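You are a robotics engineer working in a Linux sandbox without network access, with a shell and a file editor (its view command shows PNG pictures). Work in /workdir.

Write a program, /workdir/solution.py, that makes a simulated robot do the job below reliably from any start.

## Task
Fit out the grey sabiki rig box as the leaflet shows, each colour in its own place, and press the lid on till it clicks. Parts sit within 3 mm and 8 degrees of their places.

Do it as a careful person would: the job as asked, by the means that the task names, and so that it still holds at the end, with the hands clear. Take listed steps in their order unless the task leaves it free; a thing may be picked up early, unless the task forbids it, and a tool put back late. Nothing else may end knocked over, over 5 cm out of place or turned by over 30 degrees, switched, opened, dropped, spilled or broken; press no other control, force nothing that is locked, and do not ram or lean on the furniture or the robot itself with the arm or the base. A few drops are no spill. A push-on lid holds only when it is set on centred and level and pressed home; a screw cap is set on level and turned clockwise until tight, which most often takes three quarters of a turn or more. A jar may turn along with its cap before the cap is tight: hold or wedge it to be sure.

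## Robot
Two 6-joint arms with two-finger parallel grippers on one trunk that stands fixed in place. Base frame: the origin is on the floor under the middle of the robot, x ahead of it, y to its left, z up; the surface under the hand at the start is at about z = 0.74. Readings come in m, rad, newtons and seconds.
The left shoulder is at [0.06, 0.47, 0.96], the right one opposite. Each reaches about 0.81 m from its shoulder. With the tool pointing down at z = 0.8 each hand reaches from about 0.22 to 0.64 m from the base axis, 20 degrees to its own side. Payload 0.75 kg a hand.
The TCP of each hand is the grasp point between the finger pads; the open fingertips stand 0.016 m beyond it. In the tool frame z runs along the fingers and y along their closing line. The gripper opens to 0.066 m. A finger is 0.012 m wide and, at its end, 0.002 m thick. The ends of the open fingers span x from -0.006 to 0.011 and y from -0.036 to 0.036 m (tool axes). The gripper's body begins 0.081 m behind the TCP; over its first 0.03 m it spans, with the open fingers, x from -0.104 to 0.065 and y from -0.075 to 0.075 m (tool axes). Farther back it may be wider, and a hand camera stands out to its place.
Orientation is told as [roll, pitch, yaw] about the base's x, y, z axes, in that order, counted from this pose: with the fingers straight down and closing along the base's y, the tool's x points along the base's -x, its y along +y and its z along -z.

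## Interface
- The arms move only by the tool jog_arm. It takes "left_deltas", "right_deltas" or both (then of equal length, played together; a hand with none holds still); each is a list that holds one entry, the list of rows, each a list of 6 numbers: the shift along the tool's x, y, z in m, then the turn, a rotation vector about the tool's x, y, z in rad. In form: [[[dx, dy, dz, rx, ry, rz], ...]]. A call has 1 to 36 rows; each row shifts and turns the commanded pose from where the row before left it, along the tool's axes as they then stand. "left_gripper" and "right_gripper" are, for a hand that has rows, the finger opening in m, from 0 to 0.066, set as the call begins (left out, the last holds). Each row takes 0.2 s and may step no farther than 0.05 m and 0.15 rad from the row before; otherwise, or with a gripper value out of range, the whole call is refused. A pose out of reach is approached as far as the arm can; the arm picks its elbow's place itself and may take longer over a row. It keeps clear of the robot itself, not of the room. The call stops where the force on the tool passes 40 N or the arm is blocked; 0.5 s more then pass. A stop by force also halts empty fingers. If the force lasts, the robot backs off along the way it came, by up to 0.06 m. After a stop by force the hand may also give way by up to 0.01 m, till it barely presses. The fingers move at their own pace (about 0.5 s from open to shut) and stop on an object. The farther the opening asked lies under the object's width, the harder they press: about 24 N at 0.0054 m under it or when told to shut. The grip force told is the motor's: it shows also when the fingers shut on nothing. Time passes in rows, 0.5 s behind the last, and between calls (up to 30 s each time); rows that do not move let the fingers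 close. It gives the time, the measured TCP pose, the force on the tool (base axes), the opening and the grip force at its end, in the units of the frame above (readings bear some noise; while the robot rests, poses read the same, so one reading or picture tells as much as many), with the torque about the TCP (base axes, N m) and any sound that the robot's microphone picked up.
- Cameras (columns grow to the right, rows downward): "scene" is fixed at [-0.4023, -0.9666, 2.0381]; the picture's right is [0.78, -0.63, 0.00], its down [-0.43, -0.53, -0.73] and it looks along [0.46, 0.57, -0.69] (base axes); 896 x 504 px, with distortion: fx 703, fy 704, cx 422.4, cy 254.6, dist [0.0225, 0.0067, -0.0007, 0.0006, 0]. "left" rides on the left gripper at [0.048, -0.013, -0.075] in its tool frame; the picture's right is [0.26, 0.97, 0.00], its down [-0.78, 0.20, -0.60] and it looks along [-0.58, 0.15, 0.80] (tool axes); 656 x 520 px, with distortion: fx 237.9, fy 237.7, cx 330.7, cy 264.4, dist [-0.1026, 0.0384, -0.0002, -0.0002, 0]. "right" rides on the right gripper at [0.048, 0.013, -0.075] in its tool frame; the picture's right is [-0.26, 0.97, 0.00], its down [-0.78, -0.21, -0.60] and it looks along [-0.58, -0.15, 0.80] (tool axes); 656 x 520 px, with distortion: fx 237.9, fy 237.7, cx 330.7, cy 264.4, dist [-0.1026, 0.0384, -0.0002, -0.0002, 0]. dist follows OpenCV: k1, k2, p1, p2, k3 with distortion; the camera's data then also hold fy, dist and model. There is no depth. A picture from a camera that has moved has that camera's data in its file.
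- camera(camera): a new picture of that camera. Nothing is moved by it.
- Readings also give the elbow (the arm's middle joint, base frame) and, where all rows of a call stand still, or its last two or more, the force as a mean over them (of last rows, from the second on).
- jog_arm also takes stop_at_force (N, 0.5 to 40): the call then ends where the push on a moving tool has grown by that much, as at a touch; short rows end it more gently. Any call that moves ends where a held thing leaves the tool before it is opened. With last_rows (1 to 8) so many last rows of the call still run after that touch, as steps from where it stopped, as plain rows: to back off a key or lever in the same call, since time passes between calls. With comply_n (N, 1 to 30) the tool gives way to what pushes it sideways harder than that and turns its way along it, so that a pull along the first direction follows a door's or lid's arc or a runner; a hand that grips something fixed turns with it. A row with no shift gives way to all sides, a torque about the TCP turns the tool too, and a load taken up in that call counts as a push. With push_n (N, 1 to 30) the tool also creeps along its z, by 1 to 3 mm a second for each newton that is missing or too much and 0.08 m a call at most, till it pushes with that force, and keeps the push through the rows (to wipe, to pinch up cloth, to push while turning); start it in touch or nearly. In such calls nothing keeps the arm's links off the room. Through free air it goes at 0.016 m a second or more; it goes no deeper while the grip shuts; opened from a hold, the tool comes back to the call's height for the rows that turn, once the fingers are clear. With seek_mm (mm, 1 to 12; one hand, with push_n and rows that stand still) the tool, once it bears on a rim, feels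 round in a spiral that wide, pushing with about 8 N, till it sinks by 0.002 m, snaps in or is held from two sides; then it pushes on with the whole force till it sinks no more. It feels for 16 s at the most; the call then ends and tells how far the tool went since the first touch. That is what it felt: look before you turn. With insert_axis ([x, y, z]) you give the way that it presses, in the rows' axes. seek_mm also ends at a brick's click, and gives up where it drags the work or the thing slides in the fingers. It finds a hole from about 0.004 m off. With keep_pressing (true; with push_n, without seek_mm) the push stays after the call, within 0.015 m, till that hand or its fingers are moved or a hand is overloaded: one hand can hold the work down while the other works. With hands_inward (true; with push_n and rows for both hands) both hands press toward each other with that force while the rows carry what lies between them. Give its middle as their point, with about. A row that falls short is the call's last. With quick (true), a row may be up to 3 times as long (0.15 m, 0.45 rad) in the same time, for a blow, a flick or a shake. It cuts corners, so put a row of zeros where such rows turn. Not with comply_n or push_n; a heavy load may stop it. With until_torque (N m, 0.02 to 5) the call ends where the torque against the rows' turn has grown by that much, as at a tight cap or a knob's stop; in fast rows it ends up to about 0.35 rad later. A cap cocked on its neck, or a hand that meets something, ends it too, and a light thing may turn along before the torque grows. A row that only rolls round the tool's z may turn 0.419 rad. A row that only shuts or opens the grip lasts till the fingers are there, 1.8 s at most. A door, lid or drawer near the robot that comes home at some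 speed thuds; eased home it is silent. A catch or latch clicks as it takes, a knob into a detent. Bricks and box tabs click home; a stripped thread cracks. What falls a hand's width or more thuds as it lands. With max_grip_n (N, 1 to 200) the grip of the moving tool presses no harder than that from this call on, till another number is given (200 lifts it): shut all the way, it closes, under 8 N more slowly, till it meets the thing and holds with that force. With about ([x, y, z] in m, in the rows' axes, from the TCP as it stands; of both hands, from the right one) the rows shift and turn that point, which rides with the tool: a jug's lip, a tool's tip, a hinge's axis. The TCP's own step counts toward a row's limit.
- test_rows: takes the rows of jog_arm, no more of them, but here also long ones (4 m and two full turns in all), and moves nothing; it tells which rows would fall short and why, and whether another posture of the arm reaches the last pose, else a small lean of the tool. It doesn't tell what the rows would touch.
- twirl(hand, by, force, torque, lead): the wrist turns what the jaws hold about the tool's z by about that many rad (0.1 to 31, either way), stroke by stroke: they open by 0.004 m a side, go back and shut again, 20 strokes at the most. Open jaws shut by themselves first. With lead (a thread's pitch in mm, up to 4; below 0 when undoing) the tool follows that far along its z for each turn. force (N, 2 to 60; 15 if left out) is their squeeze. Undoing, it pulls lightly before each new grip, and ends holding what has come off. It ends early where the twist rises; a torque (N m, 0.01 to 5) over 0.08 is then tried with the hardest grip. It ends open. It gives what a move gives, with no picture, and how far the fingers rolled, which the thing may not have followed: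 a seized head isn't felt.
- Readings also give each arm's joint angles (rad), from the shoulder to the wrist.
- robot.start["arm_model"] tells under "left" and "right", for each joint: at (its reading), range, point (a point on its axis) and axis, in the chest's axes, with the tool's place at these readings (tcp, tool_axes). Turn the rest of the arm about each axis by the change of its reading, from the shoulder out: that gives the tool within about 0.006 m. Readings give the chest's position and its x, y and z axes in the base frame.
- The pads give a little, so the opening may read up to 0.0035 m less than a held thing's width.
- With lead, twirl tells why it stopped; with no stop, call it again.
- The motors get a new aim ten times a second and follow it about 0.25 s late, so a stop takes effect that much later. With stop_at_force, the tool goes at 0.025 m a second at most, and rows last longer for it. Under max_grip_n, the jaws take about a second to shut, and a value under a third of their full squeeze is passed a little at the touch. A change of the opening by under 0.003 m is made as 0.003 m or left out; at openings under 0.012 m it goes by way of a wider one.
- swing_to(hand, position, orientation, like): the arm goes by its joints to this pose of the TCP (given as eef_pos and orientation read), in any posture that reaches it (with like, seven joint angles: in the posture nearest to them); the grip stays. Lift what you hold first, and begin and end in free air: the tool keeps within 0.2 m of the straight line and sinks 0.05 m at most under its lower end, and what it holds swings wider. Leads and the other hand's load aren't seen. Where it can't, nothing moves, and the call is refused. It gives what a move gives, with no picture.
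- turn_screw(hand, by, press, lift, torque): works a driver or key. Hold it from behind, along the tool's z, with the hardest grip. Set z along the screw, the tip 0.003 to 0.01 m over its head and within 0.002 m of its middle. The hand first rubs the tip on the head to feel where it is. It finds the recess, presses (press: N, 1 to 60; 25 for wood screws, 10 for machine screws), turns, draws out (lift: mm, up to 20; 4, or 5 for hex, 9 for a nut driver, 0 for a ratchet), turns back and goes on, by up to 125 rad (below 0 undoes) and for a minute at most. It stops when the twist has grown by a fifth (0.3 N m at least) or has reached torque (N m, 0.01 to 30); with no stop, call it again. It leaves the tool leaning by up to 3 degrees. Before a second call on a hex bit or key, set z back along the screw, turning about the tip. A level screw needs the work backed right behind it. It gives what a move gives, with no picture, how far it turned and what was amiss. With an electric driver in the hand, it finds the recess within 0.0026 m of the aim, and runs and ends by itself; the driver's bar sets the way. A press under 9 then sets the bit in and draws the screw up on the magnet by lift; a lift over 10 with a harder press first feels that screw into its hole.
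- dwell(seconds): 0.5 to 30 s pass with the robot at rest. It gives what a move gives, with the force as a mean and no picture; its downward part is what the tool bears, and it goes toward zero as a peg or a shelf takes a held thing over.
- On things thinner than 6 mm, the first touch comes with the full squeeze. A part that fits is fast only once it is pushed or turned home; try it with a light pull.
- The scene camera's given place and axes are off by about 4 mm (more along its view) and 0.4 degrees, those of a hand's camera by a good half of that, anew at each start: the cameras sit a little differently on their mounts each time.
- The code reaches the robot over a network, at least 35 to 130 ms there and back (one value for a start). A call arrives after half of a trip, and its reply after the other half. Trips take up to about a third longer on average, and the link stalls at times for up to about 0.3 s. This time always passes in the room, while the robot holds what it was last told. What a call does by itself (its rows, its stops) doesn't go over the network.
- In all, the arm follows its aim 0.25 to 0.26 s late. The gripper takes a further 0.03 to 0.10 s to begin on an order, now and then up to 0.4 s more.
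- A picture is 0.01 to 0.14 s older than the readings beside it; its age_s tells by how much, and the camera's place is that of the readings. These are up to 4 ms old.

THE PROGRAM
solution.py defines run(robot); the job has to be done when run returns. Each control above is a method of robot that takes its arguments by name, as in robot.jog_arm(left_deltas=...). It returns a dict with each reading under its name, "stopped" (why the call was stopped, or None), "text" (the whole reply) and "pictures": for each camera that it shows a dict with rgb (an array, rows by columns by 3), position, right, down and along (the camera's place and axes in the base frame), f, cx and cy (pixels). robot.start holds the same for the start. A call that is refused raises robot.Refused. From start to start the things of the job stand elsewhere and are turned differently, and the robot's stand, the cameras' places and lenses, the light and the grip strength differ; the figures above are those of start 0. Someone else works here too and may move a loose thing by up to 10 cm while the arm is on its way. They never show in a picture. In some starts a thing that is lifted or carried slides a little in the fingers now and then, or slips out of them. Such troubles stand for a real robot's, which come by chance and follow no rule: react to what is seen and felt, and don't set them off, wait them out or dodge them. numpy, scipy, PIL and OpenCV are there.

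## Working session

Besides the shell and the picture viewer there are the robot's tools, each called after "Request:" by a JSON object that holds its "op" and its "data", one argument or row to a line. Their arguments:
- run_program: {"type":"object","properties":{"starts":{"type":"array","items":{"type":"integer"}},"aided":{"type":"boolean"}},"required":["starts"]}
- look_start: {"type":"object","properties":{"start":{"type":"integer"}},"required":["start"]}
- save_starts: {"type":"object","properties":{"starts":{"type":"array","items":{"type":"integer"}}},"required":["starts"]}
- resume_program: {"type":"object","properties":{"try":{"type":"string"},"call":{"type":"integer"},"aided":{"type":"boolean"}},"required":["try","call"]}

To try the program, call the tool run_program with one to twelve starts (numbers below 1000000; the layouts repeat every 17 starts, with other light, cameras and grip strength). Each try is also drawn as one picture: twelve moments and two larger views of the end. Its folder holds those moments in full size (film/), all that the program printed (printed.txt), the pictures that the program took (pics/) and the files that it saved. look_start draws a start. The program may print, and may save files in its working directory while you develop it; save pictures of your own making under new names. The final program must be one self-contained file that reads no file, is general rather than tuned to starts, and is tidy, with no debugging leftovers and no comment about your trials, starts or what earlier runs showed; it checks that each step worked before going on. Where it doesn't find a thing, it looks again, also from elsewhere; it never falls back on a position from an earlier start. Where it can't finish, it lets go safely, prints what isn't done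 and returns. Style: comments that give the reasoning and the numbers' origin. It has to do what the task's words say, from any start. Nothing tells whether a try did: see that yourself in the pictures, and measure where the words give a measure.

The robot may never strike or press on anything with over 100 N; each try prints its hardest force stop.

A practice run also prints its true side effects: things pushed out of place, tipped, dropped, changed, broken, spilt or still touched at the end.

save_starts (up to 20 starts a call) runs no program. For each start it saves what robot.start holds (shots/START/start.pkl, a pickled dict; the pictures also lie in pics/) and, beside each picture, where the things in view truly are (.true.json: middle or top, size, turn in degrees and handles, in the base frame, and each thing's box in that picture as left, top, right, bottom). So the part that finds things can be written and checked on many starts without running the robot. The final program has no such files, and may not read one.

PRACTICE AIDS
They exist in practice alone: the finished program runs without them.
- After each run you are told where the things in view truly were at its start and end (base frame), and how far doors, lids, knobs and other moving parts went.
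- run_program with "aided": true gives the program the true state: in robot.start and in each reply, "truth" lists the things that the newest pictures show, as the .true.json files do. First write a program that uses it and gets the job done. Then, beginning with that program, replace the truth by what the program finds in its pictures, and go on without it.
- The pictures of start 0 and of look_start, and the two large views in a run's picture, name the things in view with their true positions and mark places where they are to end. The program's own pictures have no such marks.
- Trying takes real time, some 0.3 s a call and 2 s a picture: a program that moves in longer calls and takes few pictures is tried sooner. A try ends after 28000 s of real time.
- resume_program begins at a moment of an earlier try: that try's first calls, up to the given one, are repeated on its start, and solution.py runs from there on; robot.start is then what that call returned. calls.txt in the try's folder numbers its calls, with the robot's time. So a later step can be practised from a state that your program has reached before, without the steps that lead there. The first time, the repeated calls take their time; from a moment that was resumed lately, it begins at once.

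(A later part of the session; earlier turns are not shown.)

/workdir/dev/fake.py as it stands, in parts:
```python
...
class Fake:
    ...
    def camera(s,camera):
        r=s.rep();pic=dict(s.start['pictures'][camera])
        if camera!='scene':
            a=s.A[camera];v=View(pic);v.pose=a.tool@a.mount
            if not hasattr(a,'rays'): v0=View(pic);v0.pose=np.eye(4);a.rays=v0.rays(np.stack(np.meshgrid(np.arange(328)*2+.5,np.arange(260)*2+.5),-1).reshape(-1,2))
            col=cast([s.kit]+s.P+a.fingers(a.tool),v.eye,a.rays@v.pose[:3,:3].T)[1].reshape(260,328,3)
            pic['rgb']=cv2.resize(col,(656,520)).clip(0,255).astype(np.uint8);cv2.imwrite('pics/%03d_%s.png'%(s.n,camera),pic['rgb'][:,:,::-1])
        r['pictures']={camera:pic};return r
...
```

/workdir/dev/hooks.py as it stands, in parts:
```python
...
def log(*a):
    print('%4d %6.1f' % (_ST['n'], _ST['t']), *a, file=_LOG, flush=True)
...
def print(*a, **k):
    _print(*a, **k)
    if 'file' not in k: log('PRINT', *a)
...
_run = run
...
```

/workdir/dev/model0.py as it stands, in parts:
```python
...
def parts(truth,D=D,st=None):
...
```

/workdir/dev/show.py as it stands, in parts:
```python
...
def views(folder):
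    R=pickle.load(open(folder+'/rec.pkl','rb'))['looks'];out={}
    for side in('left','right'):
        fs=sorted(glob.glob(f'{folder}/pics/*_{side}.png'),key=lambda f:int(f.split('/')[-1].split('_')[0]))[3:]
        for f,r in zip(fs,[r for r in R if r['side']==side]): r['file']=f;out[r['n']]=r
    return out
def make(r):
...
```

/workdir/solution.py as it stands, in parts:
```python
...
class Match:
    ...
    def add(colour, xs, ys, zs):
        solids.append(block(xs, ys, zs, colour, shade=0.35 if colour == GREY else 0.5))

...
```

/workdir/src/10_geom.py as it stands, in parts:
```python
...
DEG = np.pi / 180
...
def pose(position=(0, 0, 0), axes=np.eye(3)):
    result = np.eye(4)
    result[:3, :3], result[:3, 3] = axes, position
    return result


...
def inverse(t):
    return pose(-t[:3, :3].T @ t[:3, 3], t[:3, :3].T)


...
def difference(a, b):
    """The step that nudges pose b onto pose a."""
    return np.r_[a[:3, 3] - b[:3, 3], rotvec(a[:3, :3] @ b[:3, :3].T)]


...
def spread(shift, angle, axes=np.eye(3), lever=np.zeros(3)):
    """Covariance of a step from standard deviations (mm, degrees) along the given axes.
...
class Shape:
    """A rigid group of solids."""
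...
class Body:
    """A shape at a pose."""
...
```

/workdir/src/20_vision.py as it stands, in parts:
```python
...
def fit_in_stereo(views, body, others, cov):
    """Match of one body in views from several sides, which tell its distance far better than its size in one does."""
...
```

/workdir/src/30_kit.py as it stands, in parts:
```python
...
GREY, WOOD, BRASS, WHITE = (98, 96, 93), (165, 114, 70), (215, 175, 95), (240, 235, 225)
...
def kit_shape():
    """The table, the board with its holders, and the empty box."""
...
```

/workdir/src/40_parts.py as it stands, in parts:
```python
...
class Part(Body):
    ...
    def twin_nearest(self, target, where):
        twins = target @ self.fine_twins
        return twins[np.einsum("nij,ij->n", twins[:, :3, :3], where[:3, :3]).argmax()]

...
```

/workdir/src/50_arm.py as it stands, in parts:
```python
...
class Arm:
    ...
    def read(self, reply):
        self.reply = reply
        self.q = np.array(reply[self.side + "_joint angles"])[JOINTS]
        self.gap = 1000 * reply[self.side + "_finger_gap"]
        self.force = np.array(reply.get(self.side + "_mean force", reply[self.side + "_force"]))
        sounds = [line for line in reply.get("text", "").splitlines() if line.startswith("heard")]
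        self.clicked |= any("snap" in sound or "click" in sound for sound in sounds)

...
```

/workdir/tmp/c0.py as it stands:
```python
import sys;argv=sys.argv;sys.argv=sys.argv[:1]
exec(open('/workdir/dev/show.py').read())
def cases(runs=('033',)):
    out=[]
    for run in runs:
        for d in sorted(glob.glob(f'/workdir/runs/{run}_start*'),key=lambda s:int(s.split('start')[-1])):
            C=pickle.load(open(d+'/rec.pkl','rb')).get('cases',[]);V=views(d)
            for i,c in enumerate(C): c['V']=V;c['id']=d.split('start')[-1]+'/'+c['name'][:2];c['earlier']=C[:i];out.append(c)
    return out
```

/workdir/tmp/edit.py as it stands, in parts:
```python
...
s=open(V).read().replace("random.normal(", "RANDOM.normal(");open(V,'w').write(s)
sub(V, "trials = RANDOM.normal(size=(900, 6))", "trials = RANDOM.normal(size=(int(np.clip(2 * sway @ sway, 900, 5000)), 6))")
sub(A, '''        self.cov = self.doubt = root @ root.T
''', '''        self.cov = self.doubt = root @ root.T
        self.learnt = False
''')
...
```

```bash
cd /workdir && sed -n 80,140p dev/hooks.py; cat dev/show.py | head -40; ls runs/030_start210 runs/028_start*/ | head -30; head -30 tmp/c1.py
```

```text
def confirm(b, p, v):
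    P = p.pose; _FB.clear(); _cf(b, p, v)
    log('   confirm', p.name, *_FB[:30], 'moved', p.pose is not None and _fmt(difference(p.pose, P)), p.footing)
    v.rec['parts'] = [(p.name, p.pose) for p in b.parts]
_rv = review
def review(b, c, vs):
    _FB.clear(); _rv(b, c, vs); log('   review' if len(c) > 1 else '   recheck ' + c[0].name, *_FB[:80])
_wrap(Bench, 'fit_mount', lambda r, b, arm: log('mount', arm.side, arm.mount[:3, 3]))
_wrap(Bench, 'sort_winders', lambda r, b, v, w: log('winders', ''.join(p.name[0] for p in sorted([p for p in b.parts if 'winder' in p.name], key=lambda p: p.pose[1, 3])) == 'ybrpgot', [(p.name[:3], int(p.pose[1, 3])) for p in b.parts if 'winder' in p.name]))
_wrap(Route, 'pick', lambda r, s, *a: log(' pick', s.part.name, r and (r[0].side, int(r[1]), float(s.part.widths[r[1]]), s.short)))
_wrap(Route, 'berth_for', lambda r, s, *a: log(' berth', r and (r[0].pose[:3, 3].round(1), r[1])))
_wrap(Setting, 'passes', lambda r, s, o, *a, **k: log('   passes', _fmt(o), r, 'part off', _fmt(difference(s.arm.tool @ s.load.pose, s.target))))
def _pp(T): return 'None' if T is None else '%s z%s x%s' % (T[:3, 3].round(1), T[:3, 2].round(2), T[:3, 0].round(2))
_wrap(Bench, 'examine', lambda r, b, p, h, s=(), views=None: log('   examine', p.name, '%.2f/%.2f' % (r.edges, r.score), _pp(r.pose), r.footing, 'hunch', _pp(h.pose)))
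_wrap(None, 'search', lambda r, v, p, o, t, b, h=None, known=None: r is not b and log('   search' + ' again' * bool(h), p.name, '%.2f' % r.score, _pp(r.pose), r.footing))
_ta = tell_apart
def tell_apart(v, p, o, w, f):
    _FB.clear(); r = _ta(v, p, o, w, f)
    if len(_FB) > 1 and sys._getframe(1).f_code.co_name != 'search': log('   apart', p.name, *_FB, 'label %.2f' % label_vote(v, p, r.pose), 'turned %.0f' % p.error(r.pose, w)[1])
    return r
_wrap(Arm, 'bear_down', lambda r, s, f: log('    bear', f, s.tool[:3, 3].round(1), 'z', s.tool[:3, 2], 'F', s.force, 'M', s.reply.get(s.side + '_moment'), 'lag', (1e3 * (s.q - s.links.joints(s.aim))).round().astype(int)))
_wrap(Setting, 'go_in', lambda r, s, a: log('  GO_IN', s.part.name, r, 'height', 0, 'final' if s.final else 'relay'))
_wrap(Setting, 'line_up', lambda r, s, m: log('  lined up', 'part off', _fmt(difference(s.arm.tool @ s.load.pose, s.target))))
_wrap(None, 'dislodge', lambda r, b, p: log('  DISLODGED', p.name))
def _after_fit(r, b, p, *a):
    if _ST.get(id(p)) == id(p.pose): return
    _ST[id(p)] = id(p.pose)
    log('== FIT', p.name, r, None if p.pose is None or p.host is not None and p.host.pose is None else _fmt(difference(p.pose, p.twin_nearest(p.place, p.pose)))); _dump()
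_wrap(None, 'fit', _after_fit)
_print = print
def print(*a, **k):
    _print(*a, **k)
    if 'file' not in k: log('PRINT', *a)
def true_find(b, part, view=None):
    T = _ST['truth']
    if part.name == 'lid': part.pose = pose((-25, -255, 23)); return
    if part.name not in T: raise Setback('no truth')
    ref = _ST['origin']; t = T[part.name]
    R = rotation(Z * (t['yaw'] + 90) * DEG)
    if t['tilt'] > 45: R = rotation(Z * t['yaw'] * DEG) @ rotation(X * np.pi / 2)
    part.pose = pose(1000 * np.array(t['centre']) - ref, R)
_run = run
def run(robot):
    robot = _Proxy(robot)
    key = tuple(robot.start['left_eef_pos']); st = _STARTS.get(key); _ST['start'] = st
    if st is not None: _ST['origin'] = np.array([480 + 50 * (st == 15), 10 - 50 * (st == 0) + 50 * (st in (1, 8, 10, 15)), 758.])
    if 'long divider' in _ST['truth']: _ST['origin'] = 1000 * np.array(_ST['truth']['long divider']['centre']) - (80, -250, 16)
    try:
        globals().get('experiment', _run)(robot)
    except Exception:
        log(_tb.format_exc()); _print(_tb.format_exc()[-600:])
    finally:
        log('END'); _dump()
# show.py run start n[,n..] [scale] [crop]: pictures with the believed edges
exec(open('/workdir/dev/lib.py').read())
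def load_view(folder,rec):
    fs=sorted(glob.glob(f'{folder}/pics/*_{rec["side"]}.png'));R=rec
    return fs
def views(folder):
    R=pickle.load(open(folder+'/rec.pkl','rb'))['looks'];out={}
    for side in('left','right'):
        fs=sorted(glob.glob(f'{folder}/pics/*_{side}.png'),key=lambda f:int(f.split('/')[-1].split('_')[0]))[3:]
        for f,r in zip(fs,[r for r in R if r['side']==side]): r['file']=f;out[r['n']]=r
    return out
def make(r):
    j=json.load(open(r['file'][:-3]+'json'));j['rgb']=cv2.imread(r['file'])[:,:,::-1];v=View(j);v.pose=r['pose']
    parts=[p for g in leaflet_steps() for p in g]
    for p,(n,T) in zip(parts,r['parts']): p.pose=T
    v.load=None
    if r['load']:
        c=[p for p in parts if p.name==r['load']];held=r['tool']@r['in_hand']
        v.load=c[r.get('which') or 0] if len(c)>1 else c[0];v.load.pose=held
    v.fingers=[Body(sh,r['tool']@pose(s*r['gap']/2*Y)) for s,sh in FINGERS.items()];v.hand=v.fingers
    v.parts=parts;v.fix=[Body(kit_shape())]+[Body(EASEL,T) for T in r['easel']];v.rec=r
    return v
if __name__=='__main__' and len(sys.argv)>3:
    V=views(f'/workdir/runs/{sys.argv[1]}_start{sys.argv[2]}');sc=float(sys.argv[4]) if len(sys.argv)>4 else 1
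    crop=list(map(int,sys.argv[5].split(','))) if len(sys.argv)>5 else [0,0,656,520];ims=[];plain=len(sys.argv)>6
    for n in map(int,sys.argv[3].split(',')):
        v=make(V[n]);P=[p for p in v.parts if p.pose is not None]
        im=(cv2.resize(v.rgb[:,:,::-1]/255,None,fx=sc,fy=sc,interpolation=cv2.INTER_CUBIC).clip(0,1)**.75*255).astype(np.uint8)
        for bodies,others,col in(() if plain else((v.fix[:1],P,(0,255,0)),(P,v.fix,(255,0,255)))):
            for u in v.pixels(Edges(v,bodies,others,3000,shun=v.fingers).points): x,y=np.round((u+.5)*sc-.5).astype(int);im[y:y+1+(sc>2.5),x:x+1+(sc>2.5)]=col
        im=im[int(crop[1]*sc):int(crop[3]*sc),int(crop[0]*sc):int(crop[2]*sc)].copy();cv2.putText(im,str(n),(5,18),0,.6,(0,255,255),1);ims.append(im)
    sheet(ims,max(1,min(len(ims),int(1500//ims[0].shape[1]))))
runs/028_start198/:
calls.txt
film
film.png
log.txt
printed.txt
rec.pkl
solution.py

runs/028_start199/:
calls.txt
film
film.png
log.txt
printed.txt
rec.pkl
solution.py

runs/028_start200/:
calls.txt
film
film.png
log.txt
printed.txt
rec.pkl
solution.py

runs/028_start201/:
calls.txt
film
exec(open('/workdir/tmp/c0.py').read())
ims=[]
for c in cases():
    t=c['truth'];print(c['id'],c['last'][:3,3].round(),'->',t['kit'].round(),t['yaw'],t['tilt'],(1000*np.array(t['foot_top_z'])-758).round(),len(c['before']),len(c['after']),len(c['around']))
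    v=min((make(c['V'][n]) for n in c['after']),key=lambda v:abs(v.eye[1]-t['kit'][1]));u=v.pixels(t['kit']).round().astype(int)
    im=cv2.getRectSubPix(v.rgb[:,:,::-1].copy(),(110,110),tuple(map(float,u)));im=(cv2.resize(im/255,None,fx=2,fy=2,interpolation=cv2.INTER_CUBIC).clip(0,1)**.7*255).astype(np.uint8)
    cv2.putText(im,c['id'],(5,18),0,.6,(0,255,255),1);ims.append(im)
sheet(ims,7)
```

```bash
cd /workdir && ls -d runs/*/pics | sed 's/_start.*//' | uniq -c; df -h . | tail -1; grep -hE "== FIT (long|.* winder)" runs/030_start21[0-3]/log.txt | cut -c1-120; grep -E "GO_IN|passes|confirm|load" runs/030_start210/log.txt | tail -32 | cut -c1-200
```

```text
      1 runs/002
     12 runs/030
     12 runs/031
      8 runs/032
      7 runs/033
      8 runs/034
     12 runs/035
/dev/vda        252G  5.1G   77G   7% /
 100  217.6 == FIT long divider True (-2.0 0.6 -0.0 | 0.0 6.9 0.1)
 209  484.9 == FIT purple winder True (-0.9 0.4 -0.0 | 0.7 0.1 -1.1)
 223  520.2 == FIT blue winder True (1.1 0.5 0.0 | 1.5 -0.1 0.5)
 237  555.4 == FIT teal winder True (1.4 -0.2 -0.0 | -1.5 0.1 -0.5)
 249  582.0 == FIT green winder True (0.8 0.6 -0.0 | 1.4 -0.0 0.8)
 261  605.7 == FIT yellow winder True (-0.2 -1.1 0.0 | -1.8 0.1 0.7)
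 274  636.1 == FIT orange winder True (-1.6 0.2 0.0 | 1.0 -0.0 0.5)
 286  659.2 == FIT red winder True (0.8 0.1 0.0 | 0.1 0.0 0.1)
 112  259.5 == FIT long divider True (-0.1 0.5 -0.0 | 0.0 -0.5 0.0)
 231  551.1 == FIT purple winder True (-0.1 0.1 0.1 | -0.4 0.0 -0.3)
 261  628.5 == FIT blue winder True (2.0 -0.1 -0.0 | -0.3 -0.0 0.1)
 276  668.2 == FIT teal winder True (2.5 0.4 -0.0 | 1.6 0.0 0.4)
 288  694.8 == FIT green winder True (0.2 0.1 -0.0 | 1.1 -0.0 0.7)
 300  718.9 == FIT yellow winder True (0.6 0.2 -0.0 | -0.2 0.2 0.1)
 313  751.4 == FIT orange winder True (-1.2 0.4 -0.1 | 2.1 0.0 1.5)
 325  775.4 == FIT red winder True (-0.3 -0.1 -0.0 | -0.2 -0.1 0.2)
 101  223.7 == FIT long divider True (-1.7 0.3 0.0 | 0.0 5.4 0.2)
 213  492.8 == FIT purple winder True (1.8 -0.3 0.0 | -1.2 0.0 -0.4)
 225  519.1 == FIT blue winder True (0.3 0.0 -0.0 | 1.5 0.0 1.2)
 238  548.2 == FIT teal winder True (1.8 0.4 0.0 | 1.5 0.0 0.5)
 251  579.3 == FIT green winder True (0.6 0.2 -0.0 | -0.3 -0.1 0.1)
 263  603.2 == FIT yellow winder True (-1.2 0.1 0.1 | 1.2 -0.0 0.8)
 281  639.6 == FIT orange winder True (1.2 -0.1 0.1 | 0.5 0.0 0.4)
 293  663.1 == FIT red winder True (-1.4 -0.5 -0.1 | -0.5 0.0 1.0)
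 127  267.4 == FIT long divider True (-1.6 0.4 0.0 | -0.0 4.6 0.0)
 245  553.1 == FIT purple winder True (-0.3 0.2 0.0 | -0.1 -0.1 -0.2)
 275  628.1 == FIT blue winder True (1.9 -0.1 -0.1 | 0.1 -0.0 0.4)
 290  666.5 == FIT teal winder True (0.6 0.4 -0.0 | 1.0 0.0 0.3)
 302  692.9 == FIT green winder True (-0.1 -0.1 -0.0 | 0.6 0.1 0.9)
 314  716.4 == FIT yellow winder True (-0.0 -0.6 -0.0 | -2.1 -0.0 0.2)
 327  747.7 == FIT orange winder True (-0.9 -0.1 -0.1 | 0.2 -0.0 -0.5)
 339  770.7 == FIT red winder True (2.1 0.4 0.0 | -0.3 0.2 0.2)
 220  516.5    passes (0.0 0.0 -0.5 | 0.0 0.0 0.0) True part off (1.7 0.9 -0.5 | 0.0 -0.4 0.2)
 220  516.5   GO_IN blue winder True height 0 final
 223  520.2    confirm blue winder 0.77/289 0.72/311 0.70/299 0.66/295 0.77/283 moved (1.1 0.5 0.0 | 1.5 -0.1 0.5) (2, 0.15)
 232  546.5    load 0.17 0.75/255  from grip (0.4 0.0 0.1 | -0.0 0.4 -0.1) at [ 18.7 -31.   58.9]
 233  549.8    passes (0.0 0.0 11.5 | 0.0 0.0 0.0) True part off (-0.5 0.6 10.6 | 0.3 -0.2 -0.0)
 234  551.6    passes (0.0 0.0 -0.5 | 0.0 0.0 0.0) True part off (0.2 0.3 0.3 | -0.0 -0.3 0.2)
 234  551.6   GO_IN teal winder True height 0 final
 237  555.4    confirm teal winder 0.77/312 0.75/290 0.76/242 0.57/241 0.76/298 moved (1.4 -0.2 -0.0 | -1.5 0.1 -0.5) (2, 0.15)
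 244  573.1    load 0.17 0.76/295  from grip (0.0 -0.0 0.1 | 0.5 -0.3 0.1) at [17.4  0.3 58.7]
 245  576.4    passes (0.0 0.0 11.5 | 0.0 0.0 0.0) True part off (-0.1 0.0 9.6 | -0.0 0.1 0.0)
 246  578.2    passes (0.0 0.0 -0.5 | 0.0 0.0 0.0) True part off (0.4 0.2 -0.2 | -0.0 -0.1 0.1)
 246  578.2   GO_IN green winder True height 0 final
 249  582.0    confirm green winder 0.73/303 0.71/323 0.70/316 0.57/284 0.74/294 moved (0.8 0.6 -0.0 | 1.4 -0.0 0.8) (2, 0.15)
 256  596.9    load 0.17 0.67/269  from grip (0.4 0.3 -0.8 | -0.8 0.6 0.1) at [18.5 29.  60.1]
 257  600.3    passes (0.0 0.0 11.5 | 0.0 0.0 0.0) True part off (1.1 1.1 11.2 | -0.1 0.0 0.3)
 258  602.0    passes (0.0 0.0 -0.5 | 0.0 0.0 0.0) True part off (1.3 0.3 0.9 | -0.1 -0.2 0.2)
 258  602.0   GO_IN yellow winder True height 0 final
 261  605.7    confirm yellow winder 0.72/318 0.69/249 0.71/234 0.56/246 0.71/317 moved (-0.2 -1.1 0.0 | -1.8 0.1 0.7) (2, 0.15)
 269  627.2    load 0.17 0.72/236  from grip (-0.1 -0.2 0.2 | 0.2 -0.2 0.2) at [19.5 60.3 59.3]
 270  630.5    passes (0.0 0.0 11.5 | 0.0 0.0 0.0) True part off (1.1 0.9 10.6 | 0.1 0.0 0.0)
 271  632.3    passes (0.0 0.0 -0.5 | 0.0 0.0 0.0) True part off (-1.0 -0.1 -0.4 | -0.1 0.3 -0.1)
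 271  632.3   GO_IN orange winder True height 0 final
 274  636.1    confirm orange winder 0.77/294 0.76/294 0.69/290 0.63/227 0.77/294 moved (-1.6 0.2 0.0 | 1.0 -0.0 0.5) (2, 0.15)
 281  650.3    load 0.17 0.72/279  from grip (0.2 0.0 -0.6 | -0.9 0.1 -0.0) at [16.  90.2 59.1]
 282  653.6    passes (0.0 0.0 11.5 | 0.0 0.0 0.0) True part off (-0.0 0.5 10.3 | -0.1 0.3 -0.1)
 283  655.4    passes (0.0 0.0 -0.5 | 0.0 0.0 0.0) True part off (0.7 0.4 0.4 | -0.1 -0.2 -0.0)
 283  655.4   GO_IN red winder True height 0 final
 286  659.2    confirm red winder 0.81/322 0.80/253 0.79/253 0.66/247 0.82/302 moved (0.8 0.1 0.0 | 0.1 0.0 0.1) (2, 0.15)
 301  700.0    load 0.17 0.61/291 0.61/291 0.63/305 0.63/307 0.61/292 0.62/304 0.62/304 0.61/291 0.62/304 0.62/304  from grip (0.1 0.2 -0.3 | -0.1 -0.1 0.1) at [-3.4 -0.3 62.3]
 302  704.2    passes (0.0 0.0 -0.5 | 0.0 0.0 0.0) True part off (0.5 0.2 -0.4 | 0.2 0.2 -0.1)
 302  704.2   GO_IN lid True height 0 final
 305  707.7    confirm lid 0.62/433 0.62/433 0.62/434 0.32/392 0.62/433 moved (-0.5 -0.1 0.2 | -0.1 0.4 0.1) (2, 0.15)
```

```bash
cd /workdir && cat dev/lib.py; sed -n '/^def resting/,/^class Tints/p' src/70_find.py; sed -n '/^def spread/,/^$/p' src/10_geom.py; sed -n '/^class Shape/,/^class Body/p' src/10_geom.py
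```

```text
import os
os.environ['OMP_NUM_THREADS']='1';os.environ['OPENBLAS_NUM_THREADS']='1'
import sys,pickle,json,glob,time
for f in sorted(glob.glob('/workdir/src/*.py')): exec(compile(open(f).read(),f,'exec'))
np.set_printoptions(suppress=True,linewidth=200,precision=2)
def draw(view,edges,sc=2,g=0.7,im=None,col=(0,255,0)):
    if im is None: im=(cv2.resize(view.rgb[:,:,::-1]/255,None,fx=sc,fy=sc,interpolation=cv2.INTER_CUBIC).clip(0,1)**g*255).astype(np.uint8)
    for u in view.pixels(edges.points): 
        x,y=np.round((u+.5)*sc-.5).astype(int);im[max(y,0):y+min(sc,2),max(x,0):x+min(sc,2)]=col
    return im
def truth(st):
    seen={}
    for c in ['scene','right','left']:
        for t in json.load(open(f'/workdir/shots/{st}/pics/000_{c}.true.json'))['things']: seen[(t['name'],tuple(t['centre']))]=t
    return list(seen.values())
def origin(st):
    st%=17;return np.array([480+50*(st==15),10-50*(st==0)+50*(st in(1,8,10,15)),758.])
def start(st): return pickle.load(open(f'/workdir/shots/{st}/start.pkl','rb'))
def sheet(ims,cols,out='/workdir/tmp/a.png'):
    h=max(i.shape[0] for i in ims);w=max(i.shape[1] for i in ims)
    ims=[cv2.copyMakeBorder(i,0,h-i.shape[0],0,w-i.shape[1],0) for i in ims]
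    while len(ims)%cols: ims.append(np.zeros_like(ims[0]))
    cv2.imwrite(out,np.vstack([np.hstack(ims[i:i+cols]) for i in range(0,len(ims),cols)]))
def offline(run,st,n=-1):
    """A bench in the recorded state of a look, with ideal calibration."""
    class R: pass
    r=R();r.start=start(st%17);b=Bench(r);rec=pickle.load(open(f'/workdir/runs/{run}_start{st}/rec.pkl','rb'))['looks']
    rec=rec[n] if n<0 else [x for x in rec if x['n']<=n][-1]
    for a in b.arms: a.calibration=Calibration(a.links,pose(origin(st)),a.q)
    b.fixtures+=[Body(EASEL,T) for T in rec['easel']];b.ground=Terrain(b.fixtures)
    for p,(_,T) in zip(b.parts,rec['parts']): p.pose=T
    return b
def resting(body, shift, yaw, footing):
    """The covariance of a body at rest. One camera hardly tells its distance or how it is tipped; its footing does."""
    lean, height = footing
    reach = np.abs(body.shape.corners @ body.pose[:2, :3].T).max(0)     # a long body cannot tip without one end rising
    return spread((shift, shift, height), (*np.minimum(lean, 3 * height / reach[::-1] / DEG), yaw))


def fit_at_rest(view, part, where, others, shift, yaw, footing):
    body = Body(part.shape, where)
    return fit_body(view, body, others, resting(body, shift, yaw, footing), view.hand)


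def outline_scores(view, odds, corners):
    """How well outlines, each given by a set of corners, enclose a patch of high odds."""
    pixels = view.pixels(corners)
    ways = np.array([level(angle)[:2] for angle in range(0, 360, 30)])
    rim = np.take_along_axis(pixels, (pixels @ ways.T).argmax(1)[..., None], 1)
    rim = np.concatenate([rim, (rim + np.roll(rim, 1, 1)) / 2], 1)
    middle = rim.mean(1, keepdims=True)
    inside = np.mean([lookup(odds, middle + share * (rim - middle)).mean(1) for share in (0.85, 0.7, 0.4)], 0)
    outside = lookup(odds, middle + 1.15 * (rim - middle) + 2 * unit(rim - middle)).mean(1)
    return (inside - 0.5 * outside) * (view.shows(rim).mean(1) > 0.7)


def patch_scores(view, odds, patches, poses):
    return np.mean([outline_scores(view, odds, patch @ np.swapaxes(poses[:, :3, :3], 1, 2) + poses[:, None, :3, 3])
                    for patch in patches], 0)


def guesses(view, part, rest, odds, patches, terrain, grid):
    """Scores and poses of the part at rest, at any point of the grid, whose patches best match the odds."""
    middle = carry(rest, patches[len(patches) // 2].mean(0))
    rest = pose(-middle * [1, 1, 0]) @ rest         # so that it spins about that patch
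    if np.median(np.ptp(patches[0], axis=0)) > 25:
        grid = grid[(grid % 6 < 3).all(1)]          # for a large patch, fewer spots go farther
    spots = np.c_[grid, terrain.under(grid, 5)]
    pixels = view.pixels(spots + middle * Z)
    in_view = view.shows(pixels) & (unit(spots - view.eye) @ view.pose[:3, 2] > 0.4) & (spots[:, 2] < 60)
    blobs = cv2.GaussianBlur(odds, (0, 0), 4) - 0.7 * cv2.blur(odds, (45, 45))
    blobs -= 0.6 * cv2.dilate(blobs, np.ones((21, 21)))      # so that one bright streak does not take all the spots
    spots = spots[np.argsort(np.where(in_view, -lookup(blobs, pixels), 9))[:300]]
    turns = np.array(part.distinct(spins(Z, 48 if part.shape.radius > 40 else 24) @ rest))
    poses = products(np.array([pose(spot) for spot in spots]), turns)
    poses = poses[terrain.room(poses, part.shape.points[::len(part.shape.points) // 40], 0) > -5]
    if not len(poses):
        return
    scores = patch_scores(view, odds, patches, poses)
    scores -= 0.2 * (poses[:, 2, 3] - rest[2, 3] > FLOOR_Z + 1)         # few things come to rest on top of others
    least = max(0.15, 0.6 * scores.max())
    for _ in range(5):
        if scores.max() > least:
            best = poses[scores.argmax()]
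            yield scores.max(), best
            scores[np.linalg.norm(poses[:, :3, 3] - best[:3, 3], axis=1) < max(10, part.shape.radius / 2.5)] = 0


def brass_vote(view, point):
    """From 0 to 1, how clearly a line that is yellower than its surroundings shows within 3.5 mm of a point."""
    pixels = view.pixels(point + np.dstack(np.mgrid[-9:9:0.5, -9:9:0.5]) @ view.pose[:3, :2].T)
    yellow = cv2.GaussianBlur(np.log(view.colours(pixels) + DARK) @ np.float32([0.5, 0.5, -1]), (0, 0), 1)
    lines = cv2.morphologyEx(yellow, cv2.MORPH_TOPHAT, np.ones((11, 11))) * view.shows(pixels)
    return float(np.interp(lines[11:-11, 11:-11].max(), (0.1, 0.35), (0, 1)))       # from mere grain to wire in the shade


def label_vote(view, part, where):
    """From -1 to 1, how well the side that faces the camera shows the part's label or eye the right way round."""
    if part.eye is not None:
        return brass_vote(view, carry(where, part.eye))
    for face, label in part.labels:
        if unit(carry(inverse(where @ face), view.eye))[2] > 0.2:
            up, right = np.meshgrid(*(np.arange(-size / 4 - 3.5, size / 4 + 3.5, 0.5) for size in label.shape), indexing="ij")
            points = carry(where @ face, np.stack([right, -up, 0 * up], -1))
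            patch = view.colours(view.pixels(points)).mean(-1)
            return float(cv2.matchTemplate(patch, label, cv2.TM_CCOEFF_NORMED).max())
    return 0.0


def read_label(view, part):
    """Turn the part's pose to a look-alike whose label shows clearly better."""
    votes = [(label_vote(view, part, alike), alike) for alike in part.look_alikes(part.pose)]
    vote, alike = max(votes, key=lambda entry: entry[0])
    if vote > max(0.6, votes[0][0] + 0.08):
        part.pose = alike


def tell_apart(view, part, others, where, footing):
    """The best match among the poses in which the part would fill about the same space."""
    matches = [fit_at_rest(view, part, alike, others, 1.5, 2, footing) for alike in part.look_alikes(where)]
    return max(matches, key=lambda m: m.count * (m.score - 0.3 + 0.5 * label_vote(view, part, m.pose)))


def all_guesses(view, part, terrain, tints, hunch):
    """Scores, poses and footings: in the part's berths and at rest anywhere else, or only at and around a hunch."""
    rests = []
    for rest in part.rests:
        if not any(np.abs((np.abs(rest[2, :3]) - np.abs(other[2, :3])) @ part.half) < 2 for other in rests):
            rests.append(rest)
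    berths = [berth.pose for berth in part.relays] + [part.place] * (part.host is None or part.host.pose is not None)
    berths = [(where, SLOTTED) for where in berths if terrain.under(where[:3, 3], 0) < where[2, 3] + 12 * (part.host is not None)]
    grid = np.mgrid[-260:260:3, -480:480:3].reshape(2, -1).T
    if hunch:
        berths = [(hunch.pose, hunch.footing)]
        grid = grid[np.linalg.norm(grid - hunch.pose[:2, 3], axis=1) < 15 + part.shape.radius]
    for colour, patches in part.keys:
        odds = tints.odds(colour)
        for where, footing in berths:
            score = patch_scores(view, odds, patches, where[None])[0]
            # An upright white plate takes on the colour of what is around it, so its edges have to do.
            if hunch or score > 0.1 or score and np.array_equal(colour, WHITE):
                yield max(score, 0.1), where, footing
        for rest in rests:
            for score, where in guesses(view, part, rest, odds, patches, terrain, grid):
                yield score, where, LEVEL if where[2, 3] - rest[2, 3] < 1 else PERCHED


class Sighting:
    """A part that was searched for, scored by the sum of the shares of its edges and its colour that show."""

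    SURE, LIKELY, FAINT = 1.1, 0.7, 0.6

    def __init__(self, where=None, footing=None, score=LIKELY, edges=0.0):
        self.pose, self.footing, self.score, self.edges = where, footing, score, edges


def count_near(spots, where):
    return sum(np.linalg.norm(where[:3, 3] - spot_at) < 12 for spot_at in spots)


def search(view, part, others, terrain, best, hunch=None, known=None):
    """The better of the given sighting and the part's best match in the view.

    With a list of known spots, any other that is worth a closer look will do, though few of the edges match.
    """
    least = part.least_score if known is None else 0.2
    for outline, where, footing in all_guesses(view, part, terrain, Tints(view, others), hunch):
        match = fit_at_rest(view, part, where, others, 3, 8, footing)
        promising = match.score > least - 0.15 and match.score + outline > best.score - 0.3
        if promising and not count_near(known or (), match.pose):
            match = tell_apart(view, part, others, match.pose, footing)
            # The few edges of a part that would be mostly hidden are easily matched by chance.
            bare = len(Edges(view, [Body(part.shape, match.pose)], [])) + 1
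            score = match.score + outline - max(0.6 - match.count / bare, 0) - 0.25 * count_near(part.mirages, match.pose)
            if match.score > least and match.count >= (12 if footing == SLOTTED else 20) and score > best.score:
                best = Sighting(match.pose, footing, score, match.score)
        if best.score > Sighting.SURE + 0.2 and not hunch:
            break
    return best


def shaken(poses, copies, shift, angle):
    """Each pose, and copies of it that are shifted and turned at random by about so many mm and degrees."""
    steps = RANDOM.normal(size=(len(poses), copies, 6)) * np.repeat([shift, angle * DEG], 3)
    steps[:, 0] = 0
    result, steps = np.repeat(poses, copies, 0), steps.reshape(-1, 6)
    result[:, :3, 3] += steps[:, :3]
    result[:, :3, :3] = Rotation.from_rotvec(steps[:, 3:]).as_matrix() @ result[:, :3, :3]
    return result


class Locator:
    """Finds a part near a hunch, however it is tipped, in views from several sides."""

    def __init__(self, views, part, others, terrain):
        self.views, self.part, self.others, self.terrain = views, part, others, terrain
        tints = [Tints(view, others) for view in views]
        self.odds = [[each.odds(colour) for each in tints] for colour, _ in part.keys]
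        self.points = part.shape.points[::len(part.shape.points) // 120 + 1]

    def outlines(self, poses):
        """For each of the part's keys, how well the poses enclose it."""
        return np.array([np.mean([patch_scores(view, odds, patches, poses) for view, odds in zip(self.views, maps)], 0)
                         for (_, patches), maps in zip(self.part.keys, self.odds)])

    def unreal(self, poses):
        """By how many mm, beyond 1.5, the poses lie inside something or hang in the air."""
        sunk = -self.terrain.room(poses, self.points * (1 - 1.5 / self.part.half), 0)
        return np.maximum(sunk, self.terrain.room(poses, self.points, 1.5) - 1.5).clip(0)

    def tipped_poses(self, seeds):
        """Poses that touch the terrain are shaken and sifted by their outline, till three unlike ones are left."""
        def sifted(poses):
            return poses[np.argsort(0.03 * self.unreal(poses) - self.outlines(poses).mean(0))]

        poses = np.concatenate([shaken(seeds, 4000 // len(seeds), *sizes) for sizes in ((10, 15), (10, 90), (25, 40))])
        poses[:, 2, 3] -= self.terrain.room(poses, self.points, 0)
        for shift in (5, 3, 2, 1.2):
            poses = shaken(sifted(poses)[:120], 16, shift, 1.5 * shift / self.part.shape.radius / DEG)
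        found = []
        for where in sifted(poses)[:400]:
            if len(found) < 3 and all(np.greater(self.part.error(where, other), (6, 20)).any() for other in found):
                found.append(where)
        return found

    def judge(self, where, footing, berthed):
        """The merit and the sighting of a pose after a fit of its edges. In a berth it may lie below the terrain."""
        part, body = self.part, Body(self.part.shape, where)
        match = fit_in_stereo(self.views, body, self.others, spread(3, 8) if footing == PERCHED else resting(body, 2, 3, footing))
        merit = match.score + 0.5 * np.mean([label_vote(view, part, match.pose) for view in self.views])
        # The more freedom a pose has, the better it matches by chance; and few things come down on their heads.
        merit -= 0.1 * (footing == PERCHED) - 0.05 * min(part.righted(match.pose)[2, 2], 0)
        merit -= 0 if berthed else 0.02 * self.unreal(match.pose[None])[0]
        score = match.score + self.outlines(match.pose[None]).max() - 0.25 * count_near(part.mirages, match.pose)
        where = part.righted(match.pose) if footing == PERCHED else match.pose
        return merit * min(match.count / 100, 1), Sighting(where, footing, score, match.score)

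    def best(self, hunch, suspects):
        alikes, berthed = np.array(self.part.look_alikes(hunch.pose)), hunch.footing == SLOTTED
        results = [self.judge(where, hunch.footing, berthed) for where in alikes]
        results += [self.judge(where, PERCHED, berthed) for where in suspects]
        results += [self.judge(alike, PERCHED, False) for where in self.tipped_poses(alikes)
                    for alike in self.part.look_alikes(where)]
        merits = np.array([merit for merit, _ in results])
        merits[0] += 0.04       # the hunch stands unless it is clearly beaten
        return results[merits.argmax()][1]
def spread(shift, angle, axes=np.eye(3), lever=np.zeros(3)):
    """Covariance of a step from standard deviations (mm, degrees) along the given axes.

class Shape:
    """A rigid group of solids."""

    def __init__(self, solids):
        self.solids = solids
        drawn = [s for s in solids if s.drawn]
        self.points = np.vstack([s.edge_points for s in drawn])
        self.runs = np.vstack([s.edge_runs for s in drawn])
        self.normals = np.concatenate([s.edge_normals for s in drawn], 1)
        self.sharp = np.concatenate([s.edge_sharp for s in drawn])
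        self.lots = np.arange(len(self.points)) * 0.618034 % 1     # evenly spread, for thinning out
        self.centres = np.array([s.centre for s in solids])
        self.radii = np.array([s.radius for s in solids])
        self.corners = np.vstack([s.corners for s in solids])
        self.radius = np.linalg.norm(self.corners, axis=1).max()


class Body:
```

```bash
cd /workdir && cat > tmp/w1.py <<'E'
# winders and long divider against the box, from the final review's three views
import sys; argv=sys.argv; sys.argv=argv[:1]
exec(open('/workdir/dev/show.py').read())
import re
run=argv[1]
ks=kit_shape().solids
isbox=[tuple(s.colour)==GREY for s in ks]
box=Shape([s for s,b in zip(ks,isbox) if b]); rest=Body(Shape([s for s,b in zip(ks,isbox) if not b]))
for d in sorted(glob.glob(f'runs/{run}_start*')):
    L=[l for l in open(d+'/log.txt') if ' review ' in l]
    if not L: continue
    n=int(L[-1].split()[0]); V=views(d); ns=[k for k in sorted(V) if k<=n][-3:]
    vs=[make(V[k]) for k in ns]; parts=vs[-1].parts[:-1]
    for v in vs: v.hand=v.fingers
    B=Body(box)
    m=fit_in_stereo(vs,B,[rest]+parts,spread((1,1,.1),(.05,.05,.5))); B.pose=m.pose
    out=[]
    for p in parts:
        if 'winder' in p.name or 'long' in p.name:
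            others=[B,rest]+[q for q in parts if q is not p]
            p.pose=p.twin_nearest(p.place,p.pose)
            cov=spread((1.5,1,.2),(.2,5,.4)) if 'long' in p.name else spread((2,1,.2),(2,2,2))
            for _ in range(2):
                f=fit_in_stereo(vs,p,others,cov); p.pose=f.pose
            o=difference(inverse(B.pose)@f.pose,p.twin_nearest(p.place,f.pose))
            out.append('L %.1f lean %.1f (%.2f) |'%(o[0],o[4]/DEG,f.score) if 'long' in p.name else '%5.1f'%o[0])
    print(d[-3:],'box %.1f %.1f'%tuple(m.pose[:2,3]),*out,flush=True)
E
python3 tmp/w1.py 030
```

```text
210 box -0.1 0.1 L 2.6 lean -9.2 (0.94) |   2.3   1.7   3.2   0.9   1.2  -2.0   1.6
211 box -0.1 -0.2 L 0.6 lean -2.0 (0.87) |   1.4   3.0   2.9  -0.2   1.3  -0.8   0.5
212 box -0.1 0.1 L 4.3 lean -15.6 (0.91) |   3.4  -0.2   0.9   1.0  -0.6   1.2   0.7
213 box -0.2 0.1 L 1.8 lean -5.4 (0.94) |   1.4   3.0   0.6  -0.1   1.6  -0.6   2.7
214 box -0.1 -0.1 L 2.7 lean -9.1 (0.94) |   3.4   1.0   1.0  -0.0   1.5  -1.2   2.1
215 box -0.2 0.2 L 1.0 lean -3.3 (0.94) |   3.0   3.1   3.1   1.7   2.4  -0.8   0.5
216 box 0.1 0.1 L 0.8 lean -5.7 (0.91) |   3.0   0.7   1.1   0.5   1.5  -1.7  -1.4
217 box -0.0 0.1 L 2.9 lean -10.1 (0.92) |  -1.1   3.3   2.3  -0.2   0.0   2.8   0.5
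218 box -0.1 0.2 L 2.1 lean -8.4 (0.93) |   2.6   0.2  -0.4   2.3  -0.3   0.5  -0.4
220 box -0.1 0.1 L 2.4 lean -7.0 (0.88) |   2.8   3.2   2.8   2.9  -0.2   2.3   1.2
221 box 0.2 0.0 L -0.0 lean 0.7 (0.89) |   2.0   1.3   3.1   2.6   1.8  -0.0  -0.4
```

```bash
cd /workdir && cp -r src tmp/src_035 && cp solution.py tmp/solution_clean_035.py && cat dev/build.py && cat > dev/e12.py <<'E'
def experiment(robot):
    global fit, review
    def tell(tag):
        T = _ST['truth']; o = _ST['origin']; out = []
        for k in ('sinker rack', 'long divider', 'pink bead tube', 'red rig winder', 'orange rig winder', 'yellow rig winder', 'green rig winder', 'teal rig winder'):
            t = T.get(k)
            if t:
                c = 1000 * np.array(t['centre']) - o
                if abs(c[0]) < 50 and abs(c[1]) < 110: out.append('%s %d,%d' % (k[:3], round(c[0]), round(c[1])) + (' tilt %s' % t['tilt'] if 'long' in k else ''))
        log('TRUTH', tag[:10].ljust(10), ' | '.join(out))
    f0, r0 = fit, review
    seen = set()
    def fit(b, p, *a):
        r = f0(b, p, *a)
        if 'sinker' not in p.name and id(p) not in seen: tell(p.name)
        seen.add(id(p))
        return r
    def review(b, c, vs):
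        r0(b, c, vs)
        if len(c) > 1:
            for k in range(4):
                robot.dwell(seconds=1.5); robot.camera(camera='scene'); tell('dwell')
    _run(robot)
    robot.camera(camera='scene'); tell('end')
E
python3 dev/build.py dev dev/e12.py
```

```text
import sys,glob,pickle
src=''.join(open(f).read().rstrip('\n')+'\n\n\n' for f in sorted(glob.glob('/workdir/src/*.py'))).rstrip('\n')+'\n'
if len(sys.argv)>1:
    S={tuple(pickle.load(open(f'/workdir/shots/{i}/start.pkl','rb'))['left_eef_pos']):i for i in range(17)}
    src+=f'\n_STARTS={S!r}\n'+open('/workdir/dev/hooks.py').read()
    for f in sys.argv[2:]: src+='\n'+open(f).read()
open('/workdir/solution.py','w').write(src);compile(src,'solution.py','exec');print(len(src.split('\n')),'lines')
2572 lines
```

Request:
{"op": "run_program", "data": {
  "starts": [11,13,14,15],
  "aided": true
}}

```text
start 11: the program ran to its end; ended at 726 s after 327 calls; force stops 0; side effects: none; picture: runs/036_start11/film.png
truly, at the start (base frame, m): sinker rack middle [0.319, 0.053, 0.773], turned 6.0 degrees; thinnest pencil sinker middle [0.325, 0.24, 0.783], turned -90.0 degrees; thin pencil sinker middle [0.325, 0.32, 0.783], turned -90.0 degrees; thick pencil sinker middle [0.325, 0.2, 0.783], turned -90.0 degrees; thickest pencil sinker middle [0.325, 0.28, 0.783], turned -90.0 degrees; long divider middle [0.56, -0.24, 0.774], turned -90.0 degrees; short divider middle [0.34, -0.01, 0.775], turned -90.0 degrees; short divider middle [0.34, -0.055, 0.775], turned -90.0 degrees; green bead tube middle [0.335, -0.19, 0.781], turned -90.0 degrees; pink bead tube middle [0.352, -0.087, 0.781], turned -23.0 degrees; snap carton middle [0.352, -0.253, 0.782], turned -58.0 degrees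; red rig winder middle [0.465, 0.229, 0.784], turned 0.0 degrees; orange rig winder middle [0.465, 0.331, 0.784], turned 0.0 degrees; yellow rig winder middle [0.465, 0.161, 0.784], turned 0.0 degrees; green rig winder middle [0.465, 0.297, 0.784], turned 0.0 degrees; teal rig winder middle [0.465, 0.365, 0.784], turned 0.0 degrees
truly, at the end (base frame, m): sinker rack middle [0.447, 0.068, 0.777], turned -90.0 degrees; thinnest pencil sinker middle [0.447, 0.103, 0.792], turned -90.0 degrees; thin pencil sinker middle [0.447, 0.081, 0.792], turned -89.0 degrees; thick pencil sinker middle [0.447, 0.059, 0.792], turned -88.0 degrees; thickest pencil sinker middle [0.447, 0.037, 0.792], turned -90.0 degrees; long divider middle [0.468, 0.01, 0.778], turned -90.0 degrees; short divider middle [0.447, 0.015, 0.779], turned -90.0 degrees; short divider middle [0.447, -0.061, 0.779], turned -90.0 degrees; green bead tube middle [0.448, -0.006, 0.785], turned 103.0 degrees; pink bead tube middle [0.448, -0.038, 0.785], turned -8.0 degrees; snap carton middle [0.447, -0.08, 0.786], turned -90.0 degrees; red rig winder middle [0.498, 0.1, 0.789], turned 180.0 degrees; orange rig winder middle [0.497, 0.07, 0.789], turned -180.0 degrees; yellow rig winder middle [0.499, 0.04, 0.789], turned -180.0 degrees; green rig winder middle [0.498, 0.01, 0.789], turned 0.0 degrees; teal rig winder middle [0.501, -0.02, 0.789], turned 0.0 degrees
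The box is fitted out and shut.

start 13: the program ran to its end; ended at 804 s after 346 calls; force stops 0; side effects: none; picture: runs/036_start13/film.png
truly, at the start (base frame, m): sinker rack middle [0.34, 0.085, 0.773], turned -90.0 degrees; thinnest pencil sinker middle [0.325, 0.24, 0.783], turned -90.0 degrees; thin pencil sinker middle [0.325, 0.32, 0.783], turned -90.0 degrees; thick pencil sinker middle [0.325, 0.2, 0.783], turned -90.0 degrees; thickest pencil sinker middle [0.325, 0.28, 0.783], turned -90.0 degrees; long divider middle [0.56, -0.24, 0.774], turned -90.0 degrees; short divider middle [0.34, -0.01, 0.775], turned -90.0 degrees; short divider middle [0.34, -0.055, 0.775], turned -90.0 degrees; green bead tube middle [0.364, -0.159, 0.781], turned 25.0 degrees; pink bead tube middle [0.388, 0.063, 0.781], turned -6.0 degrees; snap carton middle [0.365, -0.268, 0.782], turned 59.0 degrees; red rig winder middle [0.465, 0.229, 0.784], turned 0.0 degrees; orange rig winder middle [0.465, 0.331, 0.784], turned 0.0 degrees; yellow rig winder middle [0.465, 0.161, 0.784], turned 0.0 degrees; green rig winder middle [0.465, 0.297, 0.784], turned 0.0 degrees; teal rig winder middle [0.465, 0.365, 0.784], turned 0.0 degrees
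truly, at the end (base frame, m): sinker rack middle [0.447, 0.069, 0.777], turned -90.0 degrees; thinnest pencil sinker middle [0.447, 0.104, 0.792], turned -90.0 degrees; thin pencil sinker middle [0.447, 0.082, 0.792], turned -91.0 degrees; thick pencil sinker middle [0.447, 0.059, 0.792], turned -90.0 degrees; thickest pencil sinker middle [0.448, 0.037, 0.792], turned -89.0 degrees; long divider middle [0.468, 0.011, 0.778], turned -90.0 degrees; short divider middle [0.447, 0.016, 0.779], turned -90.0 degrees; short divider middle [0.447, -0.06, 0.779], turned -90.0 degrees; green bead tube middle [0.448, -0.005, 0.785], turned -110.0 degrees; pink bead tube middle [0.447, -0.038, 0.785], turned 25.0 degrees; snap carton middle [0.447, -0.079, 0.786], turned 90.0 degrees; red rig winder middle [0.498, 0.101, 0.789], turned -180.0 degrees; orange rig winder middle [0.496, 0.071, 0.788], turned -2.0 degrees; yellow rig winder middle [0.499, 0.041, 0.789], turned -180.0 degrees; green rig winder middle [0.499, 0.011, 0.789], turned -180.0 degrees; teal rig winder middle [0.498, -0.019, 0.789], turned 0.0 degrees
The box is fitted out and shut.

start 14: the program ran to its end; ended at 1233 s after 498 calls; force stops 0; side effects: none; picture: runs/036_start14/film.png
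truly, at the start (base frame, m): sinker rack middle [0.34, 0.085, 0.773], turned -90.0 degrees; thinnest pencil sinker middle [0.325, 0.24, 0.783], turned -90.0 degrees; thin pencil sinker middle [0.325, 0.32, 0.783], turned -90.0 degrees; thick pencil sinker middle [0.325, 0.2, 0.783], turned -90.0 degrees; thickest pencil sinker middle [0.325, 0.28, 0.783], turned -90.0 degrees; long divider middle [0.56, -0.24, 0.774], turned -90.0 degrees; short divider middle [0.34, -0.01, 0.775], turned -90.0 degrees; short divider middle [0.34, -0.055, 0.775], turned -90.0 degrees; green bead tube middle [0.335, -0.133, 0.781], turned 31.0 degrees; pink bead tube middle [0.384, 0.087, 0.781], turned 61.0 degrees; snap carton middle [0.341, -0.087, 0.782], turned 94.0 degrees; red rig winder middle [0.465, 0.229, 0.784], turned 0.0 degrees; orange rig winder middle [0.465, 0.331, 0.784], turned 0.0 degrees; yellow rig winder middle [0.465, 0.161, 0.784], turned 0.0 degrees; green rig winder middle [0.465, 0.297, 0.784], turned 0.0 degrees; teal rig winder middle [0.465, 0.365, 0.784], turned 0.0 degrees
truly, at the end (base frame, m): sinker rack middle [0.448, 0.068, 0.777], turned -90.0 degrees; thinnest pencil sinker middle [0.448, 0.103, 0.792], turned -92.0 degrees; thin pencil sinker middle [0.448, 0.081, 0.792], turned -91.0 degrees; thick pencil sinker middle [0.448, 0.059, 0.792], turned -90.0 degrees; thickest pencil sinker middle [0.49, 0.041, 0.772], turned -109.0 degrees; long divider middle [0.56, -0.24, 0.774], turned -90.0 degrees; short divider middle [0.34, -0.01, 0.775], turned -90.0 degrees; short divider middle [0.34, -0.055, 0.775], turned -90.0 degrees; green bead tube middle [0.335, -0.133, 0.781], turned 31.0 degrees; pink bead tube middle [0.384, 0.087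, 0.781], turned 61.0 degrees; snap carton middle [0.341, -0.087, 0.782], turned 94.0 degrees; red rig winder middle [0.465, 0.229, 0.785], turned -180.0 degrees; orange rig winder middle [0.465, 0.331, 0.785], turned -180.0 degrees; yellow rig winder middle [0.465, 0.161, 0.785], turned -180.0 degrees; green rig winder middle [0.465, 0.297, 0.785], turned -180.0 degrees; teal rig winder middle [0.465, 0.365, 0.785], turned -180.0 degrees
16 mm sinker: it slipped out of the fingers
16 mm sinker: the fingers shut to 21.6 mm on 16.0 mm
16 mm sinker: the fingers have no room around it
16 mm sinker: the fingers have no room around it
16 mm sinker: it is nowhere to be seen
16 mm sinker: it is nowhere to be seen
16 mm sinker: the fingers shut to 0.0 mm on 16.0 mm
16 mm sinker: it is nowhere to be seen
Not done: 16 mm sinker, long divider, short divider, short divider, snap carton, pink bead tube, green bead tube, purple winder, blue winder, teal winder, green winder, yellow winder, orange winder, red winder, lid

start 15: the program ran to its end; ended at 763 s after 323 calls; force stops 0; side effects: none; picture: runs/036_start15/film.png
truly, at the start (base frame, m): sinker rack middle [0.39, 0.135, 0.773], turned -90.0 degrees; thinnest pencil sinker middle [0.375, 0.29, 0.783], turned -90.0 degrees; thin pencil sinker middle [0.375, 0.37, 0.783], turned -90.0 degrees; thick pencil sinker middle [0.375, 0.25, 0.783], turned -90.0 degrees; thickest pencil sinker middle [0.375, 0.33, 0.783], turned -90.0 degrees; long divider middle [0.61, -0.19, 0.774], turned -90.0 degrees; short divider middle [0.39, 0.04, 0.775], turned -90.0 degrees; short divider middle [0.39, -0.005, 0.775], turned -90.0 degrees; green bead tube middle [0.419, -0.093, 0.781], turned -19.0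 degrees; pink bead tube middle [0.447, 0.073, 0.781], turned 91.0 degrees; snap carton middle [0.418, -0.145, 0.782], turned -167.0 degrees; red rig winder middle [0.515, 0.279, 0.784], turned 0.0 degrees; orange rig winder middle [0.515, 0.381, 0.784], turned 0.0 degrees; yellow rig winder middle [0.515, 0.211, 0.784], turned 0.0 degrees; green rig winder middle [0.515, 0.347, 0.784], turned 0.0 degrees; teal rig winder middle [0.515, 0.415, 0.784], turned 0.0 degrees
truly, at the end (base frame, m): sinker rack middle [0.498, 0.119, 0.777], turned -90.0 degrees; thinnest pencil sinker middle [0.498, 0.153, 0.792], turned -91.0 degrees; thin pencil sinker middle [0.498, 0.131, 0.792], turned -91.0 degrees; thick pencil sinker middle [0.498, 0.109, 0.792], turned -91.0 degrees; thickest pencil sinker middle [0.499, 0.087, 0.792], turned -89.0 degrees; long divider middle [0.518, 0.06, 0.778], turned -90.0 degrees; short divider middle [0.498, 0.066, 0.779], turned -90.0 degrees; short divider middle [0.497, -0.01, 0.779], turned -90.0 degrees; green bead tube middle [0.498, 0.044, 0.785], turned -49.0 degrees; pink bead tube middle [0.498, 0.011, 0.785], turned -26.0 degrees; snap carton middle [0.497, -0.029, 0.786], turned 91.0 degrees; red rig winder middle [0.548, 0.151, 0.789], turned 180.0 degrees; orange rig winder middle [0.547, 0.12, 0.789], turned 180.0 degrees; yellow rig winder middle [0.547, 0.09, 0.789], turned 180.0 degrees; green rig winder middle [0.549, 0.06, 0.789], turned -180.0 degrees; teal rig winder middle [0.549, 0.03, 0.789], turned 0.0 degrees
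The box is fitted out and shut.
```

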